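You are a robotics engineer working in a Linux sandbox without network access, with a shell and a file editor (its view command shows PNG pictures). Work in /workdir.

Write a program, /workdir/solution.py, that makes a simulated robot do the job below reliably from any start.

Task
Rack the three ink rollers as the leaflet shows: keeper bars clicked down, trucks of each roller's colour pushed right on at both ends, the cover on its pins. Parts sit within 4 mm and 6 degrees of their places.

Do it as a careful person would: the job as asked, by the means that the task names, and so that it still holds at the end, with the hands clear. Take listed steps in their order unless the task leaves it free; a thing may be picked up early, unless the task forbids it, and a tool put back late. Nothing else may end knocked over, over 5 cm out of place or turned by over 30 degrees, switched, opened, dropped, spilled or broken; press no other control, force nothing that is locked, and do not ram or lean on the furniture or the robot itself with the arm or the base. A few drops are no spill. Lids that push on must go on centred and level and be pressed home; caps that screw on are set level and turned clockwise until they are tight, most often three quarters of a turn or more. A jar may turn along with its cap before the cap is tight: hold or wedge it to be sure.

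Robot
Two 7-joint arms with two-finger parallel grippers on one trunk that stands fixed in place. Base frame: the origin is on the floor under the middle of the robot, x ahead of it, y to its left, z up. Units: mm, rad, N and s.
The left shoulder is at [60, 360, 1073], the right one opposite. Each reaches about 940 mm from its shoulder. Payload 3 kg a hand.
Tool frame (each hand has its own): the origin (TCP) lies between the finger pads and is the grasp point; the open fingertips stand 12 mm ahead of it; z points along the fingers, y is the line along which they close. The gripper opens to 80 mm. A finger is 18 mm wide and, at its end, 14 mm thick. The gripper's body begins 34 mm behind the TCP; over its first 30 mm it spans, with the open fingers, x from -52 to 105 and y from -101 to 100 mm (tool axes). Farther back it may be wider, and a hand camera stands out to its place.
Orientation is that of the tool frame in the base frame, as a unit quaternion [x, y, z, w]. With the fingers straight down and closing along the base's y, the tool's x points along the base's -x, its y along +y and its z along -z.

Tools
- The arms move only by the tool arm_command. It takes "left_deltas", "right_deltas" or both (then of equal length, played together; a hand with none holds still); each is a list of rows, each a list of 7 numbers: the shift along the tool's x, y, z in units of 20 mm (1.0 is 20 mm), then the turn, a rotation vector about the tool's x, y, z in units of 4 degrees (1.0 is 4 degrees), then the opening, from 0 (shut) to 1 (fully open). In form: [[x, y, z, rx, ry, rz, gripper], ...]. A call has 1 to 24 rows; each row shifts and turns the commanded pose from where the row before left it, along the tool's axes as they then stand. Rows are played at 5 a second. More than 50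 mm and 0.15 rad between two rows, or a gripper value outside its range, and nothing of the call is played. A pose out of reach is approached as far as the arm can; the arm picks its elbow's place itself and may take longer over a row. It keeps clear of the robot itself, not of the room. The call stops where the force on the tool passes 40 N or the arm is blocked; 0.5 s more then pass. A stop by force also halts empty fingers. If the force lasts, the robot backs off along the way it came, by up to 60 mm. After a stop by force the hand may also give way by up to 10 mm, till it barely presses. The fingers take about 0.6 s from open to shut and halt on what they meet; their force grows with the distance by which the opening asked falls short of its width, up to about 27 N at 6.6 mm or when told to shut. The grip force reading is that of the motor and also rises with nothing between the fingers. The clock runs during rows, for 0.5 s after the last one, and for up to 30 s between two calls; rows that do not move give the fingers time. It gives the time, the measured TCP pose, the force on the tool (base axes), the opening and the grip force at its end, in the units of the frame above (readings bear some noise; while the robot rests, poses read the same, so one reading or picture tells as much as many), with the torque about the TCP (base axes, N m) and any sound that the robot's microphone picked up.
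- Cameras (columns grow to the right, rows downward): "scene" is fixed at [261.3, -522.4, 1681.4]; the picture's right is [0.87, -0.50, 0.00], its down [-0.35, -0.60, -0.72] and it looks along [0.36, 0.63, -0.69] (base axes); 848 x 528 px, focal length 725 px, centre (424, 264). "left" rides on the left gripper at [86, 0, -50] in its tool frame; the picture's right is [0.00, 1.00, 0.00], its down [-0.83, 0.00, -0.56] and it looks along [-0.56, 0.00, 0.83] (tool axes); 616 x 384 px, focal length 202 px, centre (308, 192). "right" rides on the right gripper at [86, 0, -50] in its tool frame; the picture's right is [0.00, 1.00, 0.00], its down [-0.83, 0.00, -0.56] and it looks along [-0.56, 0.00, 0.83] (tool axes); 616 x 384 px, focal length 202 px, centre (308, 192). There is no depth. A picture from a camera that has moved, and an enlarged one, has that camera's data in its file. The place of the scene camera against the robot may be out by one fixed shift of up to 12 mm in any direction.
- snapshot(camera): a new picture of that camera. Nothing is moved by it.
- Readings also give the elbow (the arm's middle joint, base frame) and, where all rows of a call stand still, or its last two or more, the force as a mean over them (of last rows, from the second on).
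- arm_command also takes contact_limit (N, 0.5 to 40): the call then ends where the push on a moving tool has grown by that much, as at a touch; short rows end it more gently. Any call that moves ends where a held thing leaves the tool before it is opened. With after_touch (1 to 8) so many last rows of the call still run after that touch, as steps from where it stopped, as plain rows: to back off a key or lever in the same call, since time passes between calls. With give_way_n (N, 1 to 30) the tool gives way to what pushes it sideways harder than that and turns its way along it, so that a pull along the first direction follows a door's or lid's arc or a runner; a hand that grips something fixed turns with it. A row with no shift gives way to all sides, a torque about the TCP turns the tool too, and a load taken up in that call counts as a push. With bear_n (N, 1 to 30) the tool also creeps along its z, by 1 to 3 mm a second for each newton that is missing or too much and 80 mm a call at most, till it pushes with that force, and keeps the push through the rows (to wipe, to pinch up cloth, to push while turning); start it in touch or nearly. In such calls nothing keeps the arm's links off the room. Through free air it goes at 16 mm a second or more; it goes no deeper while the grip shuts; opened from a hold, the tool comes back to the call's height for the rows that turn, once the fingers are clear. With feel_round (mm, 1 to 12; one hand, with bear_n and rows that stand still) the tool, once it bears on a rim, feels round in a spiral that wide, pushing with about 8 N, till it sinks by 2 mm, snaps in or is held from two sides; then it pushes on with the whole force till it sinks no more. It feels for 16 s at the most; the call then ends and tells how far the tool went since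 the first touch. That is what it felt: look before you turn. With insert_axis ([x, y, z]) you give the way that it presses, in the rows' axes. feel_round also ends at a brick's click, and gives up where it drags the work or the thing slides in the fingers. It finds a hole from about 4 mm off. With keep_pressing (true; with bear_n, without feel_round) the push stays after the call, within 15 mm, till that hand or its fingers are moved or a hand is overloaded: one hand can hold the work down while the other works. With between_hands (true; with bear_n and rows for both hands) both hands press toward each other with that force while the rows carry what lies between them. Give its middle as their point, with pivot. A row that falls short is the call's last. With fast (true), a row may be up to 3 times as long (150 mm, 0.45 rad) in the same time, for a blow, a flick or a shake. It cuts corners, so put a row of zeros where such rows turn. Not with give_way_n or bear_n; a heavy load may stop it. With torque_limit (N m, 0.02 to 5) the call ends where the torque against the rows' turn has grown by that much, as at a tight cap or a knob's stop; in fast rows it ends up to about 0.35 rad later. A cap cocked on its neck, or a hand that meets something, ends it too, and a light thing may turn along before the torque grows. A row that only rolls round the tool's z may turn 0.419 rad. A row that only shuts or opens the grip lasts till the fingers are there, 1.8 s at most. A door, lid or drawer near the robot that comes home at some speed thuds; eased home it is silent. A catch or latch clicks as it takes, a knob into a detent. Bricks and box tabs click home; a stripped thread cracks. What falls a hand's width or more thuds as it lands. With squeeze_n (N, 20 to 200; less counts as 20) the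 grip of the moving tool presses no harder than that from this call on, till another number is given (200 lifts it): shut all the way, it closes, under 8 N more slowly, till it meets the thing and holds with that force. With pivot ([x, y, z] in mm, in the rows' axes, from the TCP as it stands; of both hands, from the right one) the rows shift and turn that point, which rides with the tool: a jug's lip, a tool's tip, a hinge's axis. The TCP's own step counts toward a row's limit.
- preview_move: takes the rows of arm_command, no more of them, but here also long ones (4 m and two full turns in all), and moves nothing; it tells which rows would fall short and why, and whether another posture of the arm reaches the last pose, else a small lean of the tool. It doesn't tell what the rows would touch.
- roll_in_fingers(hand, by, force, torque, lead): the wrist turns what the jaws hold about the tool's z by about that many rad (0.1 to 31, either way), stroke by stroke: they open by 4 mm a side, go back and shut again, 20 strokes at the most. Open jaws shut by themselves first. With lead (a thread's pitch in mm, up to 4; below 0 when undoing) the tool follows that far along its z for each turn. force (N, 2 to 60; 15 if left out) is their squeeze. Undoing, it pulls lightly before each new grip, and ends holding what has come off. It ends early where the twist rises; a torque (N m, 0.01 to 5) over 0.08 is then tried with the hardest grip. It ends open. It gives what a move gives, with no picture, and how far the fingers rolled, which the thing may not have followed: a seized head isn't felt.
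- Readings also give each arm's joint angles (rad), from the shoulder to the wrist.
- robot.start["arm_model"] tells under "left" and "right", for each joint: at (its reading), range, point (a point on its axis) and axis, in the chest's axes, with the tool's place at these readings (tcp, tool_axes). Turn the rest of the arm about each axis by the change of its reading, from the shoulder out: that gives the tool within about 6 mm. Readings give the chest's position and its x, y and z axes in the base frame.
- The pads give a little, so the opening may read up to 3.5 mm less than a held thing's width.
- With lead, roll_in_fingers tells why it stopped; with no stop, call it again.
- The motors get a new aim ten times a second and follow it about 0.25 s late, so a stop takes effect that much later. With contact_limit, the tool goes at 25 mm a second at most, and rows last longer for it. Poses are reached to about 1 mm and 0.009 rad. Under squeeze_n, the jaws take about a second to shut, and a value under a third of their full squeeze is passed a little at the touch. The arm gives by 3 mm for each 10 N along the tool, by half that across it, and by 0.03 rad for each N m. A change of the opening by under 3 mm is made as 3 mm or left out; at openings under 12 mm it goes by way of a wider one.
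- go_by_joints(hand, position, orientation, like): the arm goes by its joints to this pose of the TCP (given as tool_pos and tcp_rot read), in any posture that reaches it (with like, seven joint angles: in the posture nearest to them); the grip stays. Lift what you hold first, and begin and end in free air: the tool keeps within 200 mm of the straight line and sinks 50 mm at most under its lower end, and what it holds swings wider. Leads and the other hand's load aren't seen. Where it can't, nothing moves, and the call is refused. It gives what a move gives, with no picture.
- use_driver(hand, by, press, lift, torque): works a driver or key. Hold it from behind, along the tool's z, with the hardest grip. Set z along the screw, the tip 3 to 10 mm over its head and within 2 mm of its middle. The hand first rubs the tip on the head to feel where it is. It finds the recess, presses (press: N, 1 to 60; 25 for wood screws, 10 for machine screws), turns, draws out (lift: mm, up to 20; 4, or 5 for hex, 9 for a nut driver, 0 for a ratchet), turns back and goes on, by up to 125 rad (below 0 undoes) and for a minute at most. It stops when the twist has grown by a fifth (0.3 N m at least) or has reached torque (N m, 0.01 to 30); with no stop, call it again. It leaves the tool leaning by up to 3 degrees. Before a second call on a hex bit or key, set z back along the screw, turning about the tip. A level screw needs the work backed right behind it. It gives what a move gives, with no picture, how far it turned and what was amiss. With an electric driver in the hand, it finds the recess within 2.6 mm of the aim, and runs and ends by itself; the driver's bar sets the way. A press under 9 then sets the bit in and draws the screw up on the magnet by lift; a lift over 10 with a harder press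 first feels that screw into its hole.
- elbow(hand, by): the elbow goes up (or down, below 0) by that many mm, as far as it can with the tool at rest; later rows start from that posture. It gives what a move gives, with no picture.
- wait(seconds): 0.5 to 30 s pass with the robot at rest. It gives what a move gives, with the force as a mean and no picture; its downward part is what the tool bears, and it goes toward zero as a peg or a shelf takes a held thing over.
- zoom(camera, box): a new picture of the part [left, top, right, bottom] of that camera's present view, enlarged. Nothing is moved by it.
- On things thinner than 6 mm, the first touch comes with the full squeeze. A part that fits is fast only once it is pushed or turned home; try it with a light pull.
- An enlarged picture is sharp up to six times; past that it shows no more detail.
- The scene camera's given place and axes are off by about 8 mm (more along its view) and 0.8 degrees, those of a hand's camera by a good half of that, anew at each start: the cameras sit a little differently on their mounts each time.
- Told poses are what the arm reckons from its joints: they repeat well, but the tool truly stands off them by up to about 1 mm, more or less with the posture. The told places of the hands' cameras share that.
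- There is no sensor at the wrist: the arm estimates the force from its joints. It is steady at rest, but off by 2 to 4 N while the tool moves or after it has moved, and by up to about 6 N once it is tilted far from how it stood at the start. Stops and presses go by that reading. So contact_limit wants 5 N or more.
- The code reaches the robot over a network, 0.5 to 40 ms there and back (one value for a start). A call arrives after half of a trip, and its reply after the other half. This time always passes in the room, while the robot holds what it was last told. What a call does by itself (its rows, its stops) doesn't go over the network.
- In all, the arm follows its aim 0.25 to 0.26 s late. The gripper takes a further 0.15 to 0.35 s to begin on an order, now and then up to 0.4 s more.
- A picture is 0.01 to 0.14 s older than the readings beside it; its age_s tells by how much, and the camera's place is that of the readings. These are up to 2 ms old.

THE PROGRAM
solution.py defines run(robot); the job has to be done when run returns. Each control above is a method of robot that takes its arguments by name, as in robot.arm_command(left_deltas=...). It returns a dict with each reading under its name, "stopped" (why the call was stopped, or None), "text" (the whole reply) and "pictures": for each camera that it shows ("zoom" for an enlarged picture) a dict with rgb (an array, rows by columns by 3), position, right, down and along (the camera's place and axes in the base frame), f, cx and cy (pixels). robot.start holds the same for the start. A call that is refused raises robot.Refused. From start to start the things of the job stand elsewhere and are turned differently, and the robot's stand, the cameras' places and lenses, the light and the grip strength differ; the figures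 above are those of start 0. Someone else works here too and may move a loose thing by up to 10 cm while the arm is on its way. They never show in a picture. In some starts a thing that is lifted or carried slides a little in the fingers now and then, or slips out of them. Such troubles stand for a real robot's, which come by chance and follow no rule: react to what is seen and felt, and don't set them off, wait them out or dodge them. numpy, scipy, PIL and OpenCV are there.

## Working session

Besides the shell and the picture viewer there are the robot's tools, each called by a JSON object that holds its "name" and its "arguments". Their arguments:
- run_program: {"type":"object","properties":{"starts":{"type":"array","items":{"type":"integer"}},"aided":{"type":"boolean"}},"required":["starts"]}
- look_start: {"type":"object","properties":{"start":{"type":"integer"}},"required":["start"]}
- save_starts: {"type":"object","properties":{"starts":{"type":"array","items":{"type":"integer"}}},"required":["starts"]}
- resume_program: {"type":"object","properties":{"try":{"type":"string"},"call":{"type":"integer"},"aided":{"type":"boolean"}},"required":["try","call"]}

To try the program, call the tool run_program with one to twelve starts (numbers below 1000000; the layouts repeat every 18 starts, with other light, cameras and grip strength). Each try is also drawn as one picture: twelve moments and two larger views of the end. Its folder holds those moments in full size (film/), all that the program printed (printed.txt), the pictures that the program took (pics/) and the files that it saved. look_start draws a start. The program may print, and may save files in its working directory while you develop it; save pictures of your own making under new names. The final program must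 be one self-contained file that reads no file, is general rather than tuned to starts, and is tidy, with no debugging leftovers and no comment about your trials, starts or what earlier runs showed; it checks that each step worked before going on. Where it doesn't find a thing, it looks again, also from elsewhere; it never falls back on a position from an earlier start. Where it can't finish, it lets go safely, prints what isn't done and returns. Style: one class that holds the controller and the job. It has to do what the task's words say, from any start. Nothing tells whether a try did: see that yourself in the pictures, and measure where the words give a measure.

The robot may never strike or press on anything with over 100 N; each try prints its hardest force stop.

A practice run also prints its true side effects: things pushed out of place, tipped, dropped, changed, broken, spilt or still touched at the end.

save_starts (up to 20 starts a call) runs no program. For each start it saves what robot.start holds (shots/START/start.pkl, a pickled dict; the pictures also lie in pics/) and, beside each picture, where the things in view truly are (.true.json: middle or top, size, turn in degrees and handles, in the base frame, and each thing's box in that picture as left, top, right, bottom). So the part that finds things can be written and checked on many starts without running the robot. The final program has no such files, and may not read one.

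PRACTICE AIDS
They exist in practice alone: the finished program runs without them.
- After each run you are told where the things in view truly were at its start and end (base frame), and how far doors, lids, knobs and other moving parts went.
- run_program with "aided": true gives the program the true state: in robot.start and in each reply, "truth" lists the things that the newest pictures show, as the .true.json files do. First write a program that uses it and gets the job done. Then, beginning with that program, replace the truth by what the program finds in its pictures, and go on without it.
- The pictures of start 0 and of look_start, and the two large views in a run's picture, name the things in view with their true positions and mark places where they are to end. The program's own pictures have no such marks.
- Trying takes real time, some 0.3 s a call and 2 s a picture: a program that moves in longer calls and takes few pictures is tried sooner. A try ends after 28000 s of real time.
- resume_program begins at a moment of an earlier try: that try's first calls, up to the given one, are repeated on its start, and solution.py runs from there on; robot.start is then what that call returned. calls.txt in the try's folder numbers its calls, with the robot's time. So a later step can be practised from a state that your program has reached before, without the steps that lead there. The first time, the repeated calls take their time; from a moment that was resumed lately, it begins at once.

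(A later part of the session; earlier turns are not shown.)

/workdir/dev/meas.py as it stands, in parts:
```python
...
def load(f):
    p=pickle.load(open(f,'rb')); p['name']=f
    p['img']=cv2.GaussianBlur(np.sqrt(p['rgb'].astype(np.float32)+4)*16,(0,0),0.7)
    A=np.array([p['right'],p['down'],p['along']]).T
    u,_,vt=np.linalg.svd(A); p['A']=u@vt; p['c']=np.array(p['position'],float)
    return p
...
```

{"name": "run_program", "arguments": {"starts": [27,28,29,30,31,32,33,34,35], "aided": true}}

```text
start 27: the program ran to its end; ended at 38 s after 27 calls; force stops 0; side effects: none; picture: runs/014_start27/film.png
truly, at the start (base frame, mm): black ink roller middle [647.0, 434.0, 773.0], turned 0.0 degrees; black roller truck middle [733.0, 10.0, 766.0], turned -16.0 degrees; black roller truck middle [774.0, -115.0, 766.0], turned -90.0 degrees; red ink roller middle [647.0, 374.0, 773.0], turned 0.0 degrees; red roller truck middle [721.0, -115.0, 766.0], turned -90.0 degrees; red roller truck middle [774.0, -165.0, 766.0], turned -90.0 degrees; blue ink roller middle [647.0, 494.0, 773.0], turned 0.0 degrees; blue roller truck middle [721.0, -165.0, 766.0], turned -90.0 degrees; blue roller truck middle [773.0, -31.0, 766.0], turned -27.0 degrees; dust cover middle [592.0, -120.0, 774.0], turned -90.0 degrees; keeper bar middle [732.0, 160.0, 762.0], turned 0.0 degrees; keeper bar middle [777.0, 160.0, 762.0], turned 0.0 degrees; roller rack middle [602.0, 160.0, 789.0], turned -90.0 degrees; roller board middle [647.0, 160.0, 757.0], turned -90.0 degrees
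truly, at the end (base frame, mm): black ink roller middle [647.0, 434.0, 773.0], turned 0.0 degrees; black roller truck middle [733.0, 10.0, 766.0], turned -16.0 degrees; black roller truck middle [774.0, -115.0, 766.0], turned -90.0 degrees; red ink roller middle [647.0, 374.0, 773.0], turned 0.0 degrees; red roller truck middle [721.0, -115.0, 766.0], turned -90.0 degrees; red roller truck middle [774.0, -165.0, 766.0], turned -90.0 degrees; blue ink roller middle [647.0, 494.0, 773.0], turned 0.0 degrees; blue roller truck middle [721.0, -165.0, 766.0], turned -90.0 degrees; blue roller truck middle [773.0, -31.0, 766.0], turned -27.0 degrees; dust cover middle [592.0, -120.0, 774.0], turned -90.0 degrees; keeper bar middle [732.0, 160.0, 762.0], turned 0.0 degrees; keeper bar middle [777.0, 160.0, 762.0], turned 0.0 degrees; roller rack middle [602.0, 160.0, 789.0], turned -90.0 degrees; roller board middle [647.0, 160.0, 757.0], turned -90.0 degrees; roller leaflet middle [927.0, 160.0, 873.0], turned -90.0 degrees
<class 'list'>

start 28: the program ran to its end; ended at 37 s after 27 calls; force stops 0; side effects: none; picture: runs/014_start28/film.png
truly, at the start (base frame, mm): black ink roller middle [647.0, 434.0, 773.0], turned 0.0 degrees; black roller truck middle [747.0, 35.0, 766.0], turned 24.0 degrees; black roller truck middle [776.0, -115.0, 766.0], turned -90.0 degrees; red ink roller middle [647.0, 374.0, 773.0], turned 0.0 degrees; red roller truck middle [723.0, -115.0, 766.0], turned -90.0 degrees; red roller truck middle [774.0, -153.0, 766.0], turned -91.0 degrees; blue ink roller middle [647.0, 494.0, 773.0], turned 0.0 degrees; blue roller truck middle [723.0, -165.0, 766.0], turned -90.0 degrees; blue roller truck middle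 [776.0, -65.0, 766.0], turned -90.0 degrees; dust cover middle [592.0, -120.0, 774.0], turned -90.0 degrees; keeper bar middle [732.0, 160.0, 762.0], turned 0.0 degrees; keeper bar middle [777.0, 160.0, 762.0], turned 0.0 degrees; roller rack middle [602.0, 160.0, 789.0], turned -90.0 degrees; roller board middle [647.0, 160.0, 757.0], turned -90.0 degrees
truly, at the end (base frame, mm): black ink roller middle [647.0, 434.0, 773.0], turned 0.0 degrees; black roller truck middle [747.0, 35.0, 766.0], turned 24.0 degrees; black roller truck middle [776.0, -115.0, 766.0], turned -90.0 degrees; red ink roller middle [647.0, 374.0, 773.0], turned 0.0 degrees; red roller truck middle [723.0, -115.0, 766.0], turned -90.0 degrees; red roller truck middle [774.0, -153.0, 766.0], turned -91.0 degrees; blue ink roller middle [647.0, 494.0, 773.0], turned 0.0 degrees; blue roller truck middle [723.0, -165.0, 766.0], turned -90.0 degrees; blue roller truck middle [776.0, -65.0, 766.0], turned -90.0 degrees; dust cover middle [592.0, -120.0, 774.0], turned -90.0 degrees; keeper bar middle [732.0, 160.0, 762.0], turned 0.0 degrees; keeper bar middle [777.0, 160.0, 762.0], turned 0.0 degrees; roller rack middle [602.0, 160.0, 789.0], turned -90.0 degrees; roller board middle [647.0, 160.0, 757.0], turned -90.0 degrees; roller leaflet middle [924.0, 133.0, 873.0], turned -90.0 degrees
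<class 'list'>

start 29: the program ran to its end; ended at 38 s after 27 calls; force stops 0; side effects: none; picture: runs/014_start29/film.png
truly, at the start (base frame, mm): black ink roller middle [647.0, 434.0, 773.0], turned 0.0 degrees; black roller truck middle [729.0, 12.0, 766.0], turned 149.0 degrees; black roller truck middle [774.0, -115.0, 766.0], turned -90.0 degrees; red ink roller middle [647.0, 374.0, 773.0], turned 0.0 degrees; red roller truck middle [722.0, -101.0, 766.0], turned 23.0 degrees; red roller truck middle [776.0, -165.0, 766.0], turned -90.0 degrees; blue ink roller middle [647.0, 494.0, 773.0], turned 0.0 degrees; blue roller truck middle [721.0, -165.0, 766.0], turned -90.0 degrees; blue roller truck middle [769.0, 7.0, 766.0], turned 10.0 degrees; dust cover middle [592.0, -120.0, 774.0], turned -90.0 degrees; keeper bar middle [729.0, 229.0, 759.0], turned 71.0 degrees; keeper bar middle [777.0, 160.0, 762.0], turned 0.0 degrees; roller rack middle [602.0, 160.0, 789.0], turned -90.0 degrees; roller board middle [647.0, 160.0, 757.0], turned -90.0 degrees
truly, at the end (base frame, mm): black ink roller middle [647.0, 434.0, 773.0], turned 0.0 degrees; black roller truck middle [729.0, 12.0, 766.0], turned 149.0 degrees; black roller truck middle [774.0, -115.0, 766.0], turned -90.0 degrees; red ink roller middle [647.0, 374.0, 773.0], turned 0.0 degrees; red roller truck middle [722.0, -101.0, 766.0], turned 23.0 degrees; red roller truck middle [776.0, -165.0, 766.0], turned -90.0 degrees; blue ink roller middle [647.0, 494.0, 773.0], turned 0.0 degrees; blue roller truck middle [721.0, -165.0, 766.0], turned -90.0 degrees; blue roller truck middle [769.0, 7.0, 766.0], turned 10.0 degrees; dust cover middle [592.0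, -120.0, 774.0], turned -90.0 degrees; keeper bar middle [729.0, 229.0, 759.0], turned 71.0 degrees; keeper bar middle [777.0, 160.0, 762.0], turned 0.0 degrees; roller rack middle [602.0, 160.0, 789.0], turned -90.0 degrees; roller board middle [647.0, 160.0, 757.0], turned -90.0 degrees; roller leaflet middle [922.0, 146.0, 873.0], turned -88.0 degrees
<class 'list'>

start 30: the program ran to its end; ended at 38 s after 27 calls; force stops 0; side effects: none; picture: runs/014_start30/film.png
truly, at the start (base frame, mm): black ink roller middle [647.0, 434.0, 773.0], turned 0.0 degrees; black roller truck middle [721.0, -65.0, 766.0], turned -90.0 degrees; black roller truck middle [774.0, -115.0, 766.0], turned -90.0 degrees; red ink roller middle [647.0, 374.0, 773.0], turned 0.0 degrees; red roller truck middle [721.0, -115.0, 766.0], turned -90.0 degrees; red roller truck middle [774.0, -165.0, 766.0], turned -90.0 degrees; blue ink roller middle [647.0, 494.0, 773.0], turned 0.0 degrees; blue roller truck middle [721.0, -165.0, 766.0], turned -90.0 degrees; blue roller truck middle [759.0, -10.0, 766.0], turned 60.0 degrees; dust cover middle [592.0, -120.0, 774.0], turned -90.0 degrees; keeper bar middle [732.0, 160.0, 762.0], turned 0.0 degrees; keeper bar middle [777.0, 160.0, 762.0], turned 0.0 degrees; roller rack middle [602.0, 160.0, 789.0], turned -90.0 degrees; roller board middle [647.0, 160.0, 757.0], turned -90.0 degrees
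truly, at the end (base frame, mm): black ink roller middle [647.0, 434.0, 773.0], turned 0.0 degrees; black roller truck middle [721.0, -65.0, 766.0], turned -90.0 degrees; black roller truck middle [774.0, -115.0, 766.0], turned -90.0 degrees; red ink roller middle [647.0, 374.0, 773.0], turned 0.0 degrees; red roller truck middle [721.0, -115.0, 766.0], turned -90.0 degrees; red roller truck middle [774.0, -165.0, 766.0], turned -90.0 degrees; blue ink roller middle [647.0, 494.0, 773.0], turned 0.0 degrees; blue roller truck middle [721.0, -165.0, 766.0], turned -90.0 degrees; blue roller truck middle [759.0, -10.0, 766.0], turned 60.0 degrees; dust cover middle [592.0, -120.0, 774.0], turned -90.0 degrees; keeper bar middle [732.0, 160.0, 762.0], turned 0.0 degrees; keeper bar middle [777.0, 160.0, 762.0], turned 0.0 degrees; roller rack middle [602.0, 160.0, 789.0], turned -90.0 degrees; roller board middle [647.0, 160.0, 757.0], turned -90.0 degrees; roller leaflet middle [924.0, 174.0, 873.0], turned -89.0 degrees
<class 'list'>

start 31: the program ran to its end; ended at 37 s after 27 calls; force stops 0; side effects: none; picture: runs/014_start31/film.png
truly, at the start (base frame, mm): black ink roller middle [647.0, 434.0, 773.0], turned 0.0 degrees; black roller truck middle [747.0, -33.0, 766.0], turned 91.0 degrees; black roller truck middle [775.0, -74.0, 767.0], turned -31.0 degrees; red ink roller middle [647.0, 374.0, 773.0], turned 0.0 degrees; red roller truck middle [723.0, -115.0, 766.0], turned -90.0 degrees; red roller truck middle [776.0, -165.0, 766.0], turned -90.0 degrees; blue ink roller middle [647.0, 494.0, 773.0], turned 0.0 degrees; blue roller truck middle [723.0, -165.0, 766.0], turned -90.0 degrees; blue roller truck middle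 [792.0, -14.0, 766.0], turned -170.0 degrees; dust cover middle [592.0, -120.0, 774.0], turned -90.0 degrees; keeper bar middle [732.0, 160.0, 762.0], turned 0.0 degrees; keeper bar middle [764.0, 194.0, 759.0], turned 171.0 degrees; roller rack middle [602.0, 160.0, 789.0], turned -90.0 degrees; roller board middle [647.0, 160.0, 757.0], turned -90.0 degrees
truly, at the end (base frame, mm): black ink roller middle [647.0, 434.0, 773.0], turned 0.0 degrees; black roller truck middle [747.0, -33.0, 766.0], turned 91.0 degrees; black roller truck middle [775.0, -74.0, 767.0], turned -31.0 degrees; red ink roller middle [647.0, 374.0, 773.0], turned 0.0 degrees; red roller truck middle [723.0, -115.0, 766.0], turned -90.0 degrees; red roller truck middle [776.0, -165.0, 766.0], turned -90.0 degrees; blue ink roller middle [647.0, 494.0, 773.0], turned 0.0 degrees; blue roller truck middle [723.0, -165.0, 766.0], turned -90.0 degrees; blue roller truck middle [792.0, -14.0, 766.0], turned -170.0 degrees; dust cover middle [592.0, -120.0, 774.0], turned -90.0 degrees; keeper bar middle [732.0, 160.0, 762.0], turned 0.0 degrees; keeper bar middle [764.0, 194.0, 759.0], turned 171.0 degrees; roller rack middle [602.0, 160.0, 789.0], turned -90.0 degrees; roller board middle [647.0, 160.0, 757.0], turned -90.0 degrees; roller leaflet middle [927.0, 160.0, 873.0], turned -90.0 degrees
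<class 'list'>

start 32: the program ran to its end; ended at 38 s after 27 calls; force stops 0; side effects: none; picture: runs/014_start32/film.png
truly, at the start (base frame, mm): black ink roller middle [647.0, 434.0, 773.0], turned 0.0 degrees; black roller truck middle [724.0, -34.0, 766.0], turned 124.0 degrees; black roller truck middle [774.0, -115.0, 766.0], turned -90.0 degrees; red ink roller middle [647.0, 374.0, 773.0], turned 0.0 degrees; red roller truck middle [721.0, -115.0, 766.0], turned -90.0 degrees; red roller truck middle [774.0, -165.0, 766.0], turned -90.0 degrees; blue ink roller middle [647.0, 494.0, 773.0], turned 0.0 degrees; blue roller truck middle [721.0, -165.0, 766.0], turned -90.0 degrees; blue roller truck middle [751.0, 41.0, 766.0], turned -171.0 degrees; dust cover middle [592.0, -120.0, 774.0], turned -90.0 degrees; keeper bar middle [732.0, 160.0, 762.0], turned 0.0 degrees; keeper bar middle [777.0, 160.0, 762.0], turned 0.0 degrees; roller rack middle [602.0, 160.0, 789.0], turned -90.0 degrees; roller board middle [647.0, 160.0, 757.0], turned -90.0 degrees
truly, at the end (base frame, mm): black ink roller middle [647.0, 434.0, 773.0], turned 0.0 degrees; black roller truck middle [724.0, -34.0, 766.0], turned 124.0 degrees; black roller truck middle [774.0, -115.0, 766.0], turned -90.0 degrees; red ink roller middle [647.0, 374.0, 773.0], turned 0.0 degrees; red roller truck middle [721.0, -115.0, 766.0], turned -90.0 degrees; red roller truck middle [774.0, -165.0, 766.0], turned -90.0 degrees; blue ink roller middle [647.0, 494.0, 773.0], turned 0.0 degrees; blue roller truck middle [721.0, -165.0, 766.0], turned -90.0 degrees; blue roller truck middle [751.0, 41.0, 766.0], turned -171.0 degrees; dust cover middle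 [592.0, -120.0, 774.0], turned -90.0 degrees; keeper bar middle [732.0, 160.0, 762.0], turned 0.0 degrees; keeper bar middle [777.0, 160.0, 762.0], turned 0.0 degrees; roller rack middle [602.0, 160.0, 789.0], turned -90.0 degrees; roller board middle [647.0, 160.0, 757.0], turned -90.0 degrees; roller leaflet middle [920.0, 168.0, 873.0], turned -91.0 degrees
<class 'list'>

start 33: the program ran to its end; ended at 37 s after 27 calls; force stops 0; side effects: none; picture: runs/014_start33/film.png
truly, at the start (base frame, mm): black ink roller middle [647.0, 434.0, 773.0], turned 0.0 degrees; black roller truck middle [732.0, 8.0, 766.0], turned 104.0 degrees; black roller truck middle [774.0, -115.0, 766.0], turned -90.0 degrees; red ink roller middle [647.0, 374.0, 773.0], turned 0.0 degrees; red roller truck middle [721.0, -115.0, 766.0], turned -90.0 degrees; red roller truck middle [774.0, -165.0, 766.0], turned -90.0 degrees; blue ink roller middle [647.0, 494.0, 773.0], turned 0.0 degrees; blue roller truck middle [721.0, -165.0, 766.0], turned -90.0 degrees; blue roller truck middle [777.0, 14.0, 766.0], turned 16.0 degrees; dust cover middle [592.0, -120.0, 774.0], turned -90.0 degrees; keeper bar middle [732.0, 160.0, 762.0], turned 0.0 degrees; keeper bar middle [777.0, 160.0, 762.0], turned 0.0 degrees; roller rack middle [602.0, 160.0, 789.0], turned -90.0 degrees; roller board middle [647.0, 160.0, 757.0], turned -90.0 degrees
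truly, at the end (base frame, mm): black ink roller middle [647.0, 434.0, 773.0], turned 0.0 degrees; black roller truck middle [732.0, 8.0, 766.0], turned 104.0 degrees; black roller truck middle [774.0, -115.0, 766.0], turned -90.0 degrees; red ink roller middle [647.0, 374.0, 773.0], turned 0.0 degrees; red roller truck middle [721.0, -115.0, 766.0], turned -90.0 degrees; red roller truck middle [774.0, -165.0, 766.0], turned -90.0 degrees; blue ink roller middle [647.0, 494.0, 773.0], turned 0.0 degrees; blue roller truck middle [721.0, -165.0, 766.0], turned -90.0 degrees; blue roller truck middle [777.0, 14.0, 766.0], turned 16.0 degrees; dust cover middle [592.0, -120.0, 774.0], turned -90.0 degrees; keeper bar middle [732.0, 160.0, 762.0], turned 0.0 degrees; keeper bar middle [777.0, 160.0, 762.0], turned 0.0 degrees; roller rack middle [602.0, 160.0, 789.0], turned -90.0 degrees; roller board middle [647.0, 160.0, 757.0], turned -90.0 degrees; roller leaflet middle [925.0, 143.0, 873.0], turned -89.0 degrees
<class 'list'>

start 34: the program ran to its end; ended at 38 s after 27 calls; force stops 0; side effects: none; picture: runs/014_start34/film.png
truly, at the start (base frame, mm): black ink roller middle [697.0, 484.0, 773.0], turned 0.0 degrees; black roller truck middle [744.0, 56.0, 766.0], turned 67.0 degrees; black roller truck middle [824.0, -65.0, 766.0], turned -90.0 degrees; red ink roller middle [697.0, 424.0, 773.0], turned 0.0 degrees; red roller truck middle [771.0, -65.0, 766.0], turned -90.0 degrees; red roller truck middle [824.0, -115.0, 766.0], turned -90.0 degrees; blue ink roller middle [697.0, 544.0, 773.0], turned 0.0 degrees; blue roller truck middle [771.0, -115.0, 766.0], turned -90.0 degrees; blue roller truck middle [797.0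, 21.0, 766.0], turned -179.0 degrees; dust cover middle [642.0, -70.0, 774.0], turned -90.0 degrees; keeper bar middle [785.0, 223.0, 759.0], turned 4.0 degrees; keeper bar middle [827.0, 210.0, 762.0], turned 0.0 degrees; roller rack middle [652.0, 210.0, 789.0], turned -90.0 degrees; roller board middle [697.0, 210.0, 757.0], turned -90.0 degrees
truly, at the end (base frame, mm): black ink roller middle [697.0, 484.0, 773.0], turned 0.0 degrees; black roller truck middle [744.0, 56.0, 766.0], turned 67.0 degrees; black roller truck middle [824.0, -65.0, 766.0], turned -90.0 degrees; red ink roller middle [697.0, 424.0, 773.0], turned 0.0 degrees; red roller truck middle [771.0, -65.0, 766.0], turned -90.0 degrees; red roller truck middle [824.0, -115.0, 766.0], turned -90.0 degrees; blue ink roller middle [697.0, 544.0, 773.0], turned 0.0 degrees; blue roller truck middle [771.0, -115.0, 766.0], turned -90.0 degrees; blue roller truck middle [797.0, 21.0, 766.0], turned -179.0 degrees; dust cover middle [642.0, -70.0, 774.0], turned -90.0 degrees; keeper bar middle [785.0, 223.0, 759.0], turned 4.0 degrees; keeper bar middle [827.0, 210.0, 762.0], turned 0.0 degrees; roller rack middle [652.0, 210.0, 789.0], turned -90.0 degrees; roller board middle [697.0, 210.0, 757.0], turned -90.0 degrees; roller leaflet middle [974.0, 183.0, 873.0], turned -90.0 degrees
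<class 'list'>

start 35: the program ran to its end; ended at 37 s after 27 calls; force stops 0; side effects: none; picture: runs/014_start35/film.png
truly, at the start (base frame, mm): black ink roller middle [647.0, 434.0, 773.0], turned 0.0 degrees; black roller truck middle [732.0, -27.0, 766.0], turned 120.0 degrees; black roller truck middle [776.0, -115.0, 766.0], turned -90.0 degrees; red ink roller middle [647.0, 374.0, 773.0], turned 0.0 degrees; red roller truck middle [723.0, -115.0, 766.0], turned -90.0 degrees; red roller truck middle [776.0, -165.0, 766.0], turned -90.0 degrees; blue ink roller middle [647.0, 494.0, 773.0], turned 0.0 degrees; blue roller truck middle [723.0, -165.0, 766.0], turned -90.0 degrees; blue roller truck middle [751.0, 28.0, 766.0], turned 147.0 degrees; dust cover middle [592.0, -120.0, 774.0], turned -90.0 degrees; keeper bar middle [719.0, 181.0, 759.0], turned 74.0 degrees; keeper bar middle [771.0, 228.0, 759.0], turned 79.0 degrees; roller rack middle [602.0, 160.0, 789.0], turned -90.0 degrees; roller board middle [647.0, 160.0, 757.0], turned -90.0 degrees
truly, at the end (base frame, mm): black ink roller middle [647.0, 434.0, 773.0], turned 0.0 degrees; black roller truck middle [732.0, -27.0, 766.0], turned 120.0 degrees; black roller truck middle [776.0, -115.0, 766.0], turned -90.0 degrees; red ink roller middle [647.0, 374.0, 773.0], turned 0.0 degrees; red roller truck middle [723.0, -115.0, 766.0], turned -90.0 degrees; red roller truck middle [776.0, -165.0, 766.0], turned -90.0 degrees; blue ink roller middle [647.0, 494.0, 773.0], turned 0.0 degrees; blue roller truck middle [723.0, -165.0, 766.0], turned -90.0 degrees; blue roller truck middle [751.0, 28.0, 766.0], turned 147.0 degrees; dust cover middle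 [592.0, -120.0, 774.0], turned -90.0 degrees; keeper bar middle [719.0, 181.0, 759.0], turned 74.0 degrees; keeper bar middle [771.0, 228.0, 759.0], turned 79.0 degrees; roller rack middle [602.0, 160.0, 789.0], turned -90.0 degrees; roller board middle [647.0, 160.0, 757.0], turned -90.0 degrees; roller leaflet middle [920.0, 165.0, 873.0], turned -90.0 degrees
<class 'list'>
```

```bash
cd /workdir; mkdir -p data; for d in runs/013_start* runs/014_start*; do cp $d/data.pkl data/${d##*start}.pkl; done; cat > dev/showall.py <<'E'
import sys,pickle,cv2,numpy as np
ims=[cv2.resize(pickle.load(open(f'data/{n}.pkl','rb'))['views'][sys.argv[1]]['rgb'][::-1,::-1],(370,230),interpolation=cv2.INTER_AREA) for n in range(18,36)]
while len(ims)%5: ims.append(ims[0]*0)
cv2.imwrite('tmp/a.png',np.vstack([np.hstack(ims[i:i+5]) for i in range(0,len(ims),5)])[...,::-1])
E
python dev/showall.py wide
```

```text
(no output)
```

View /workdir/tmp/a.png

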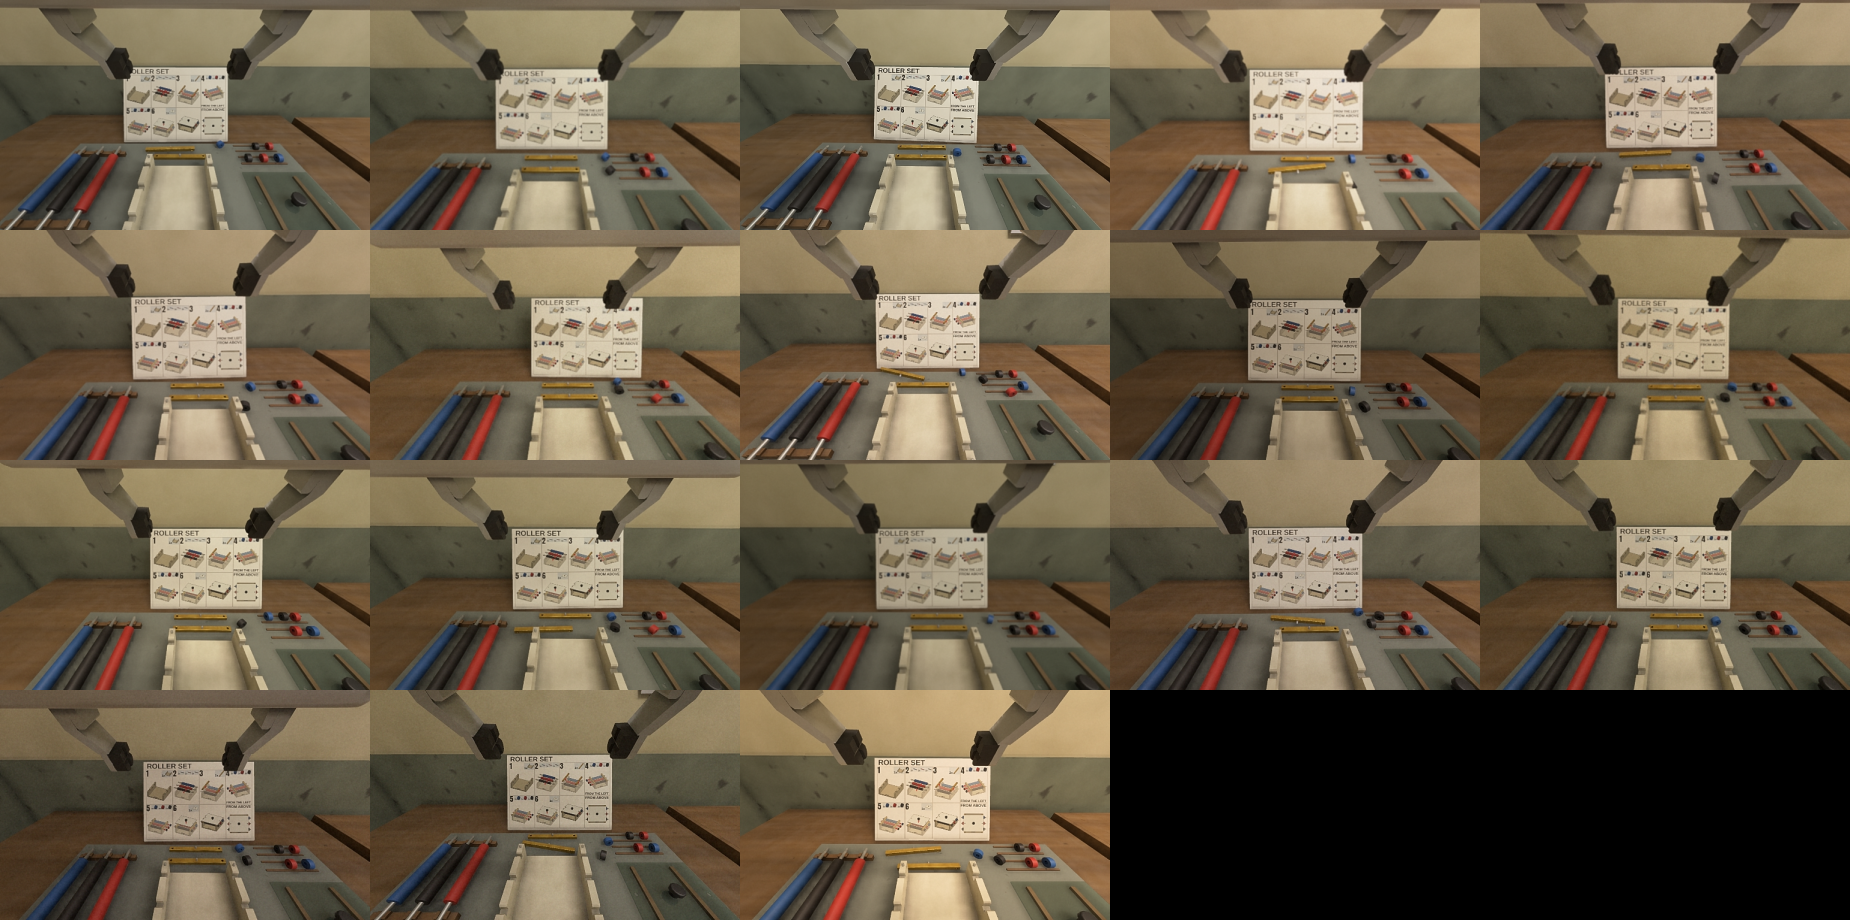

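```bash
cd /workdir; python dev/showall.py leaf
```

```text
(no output)
```

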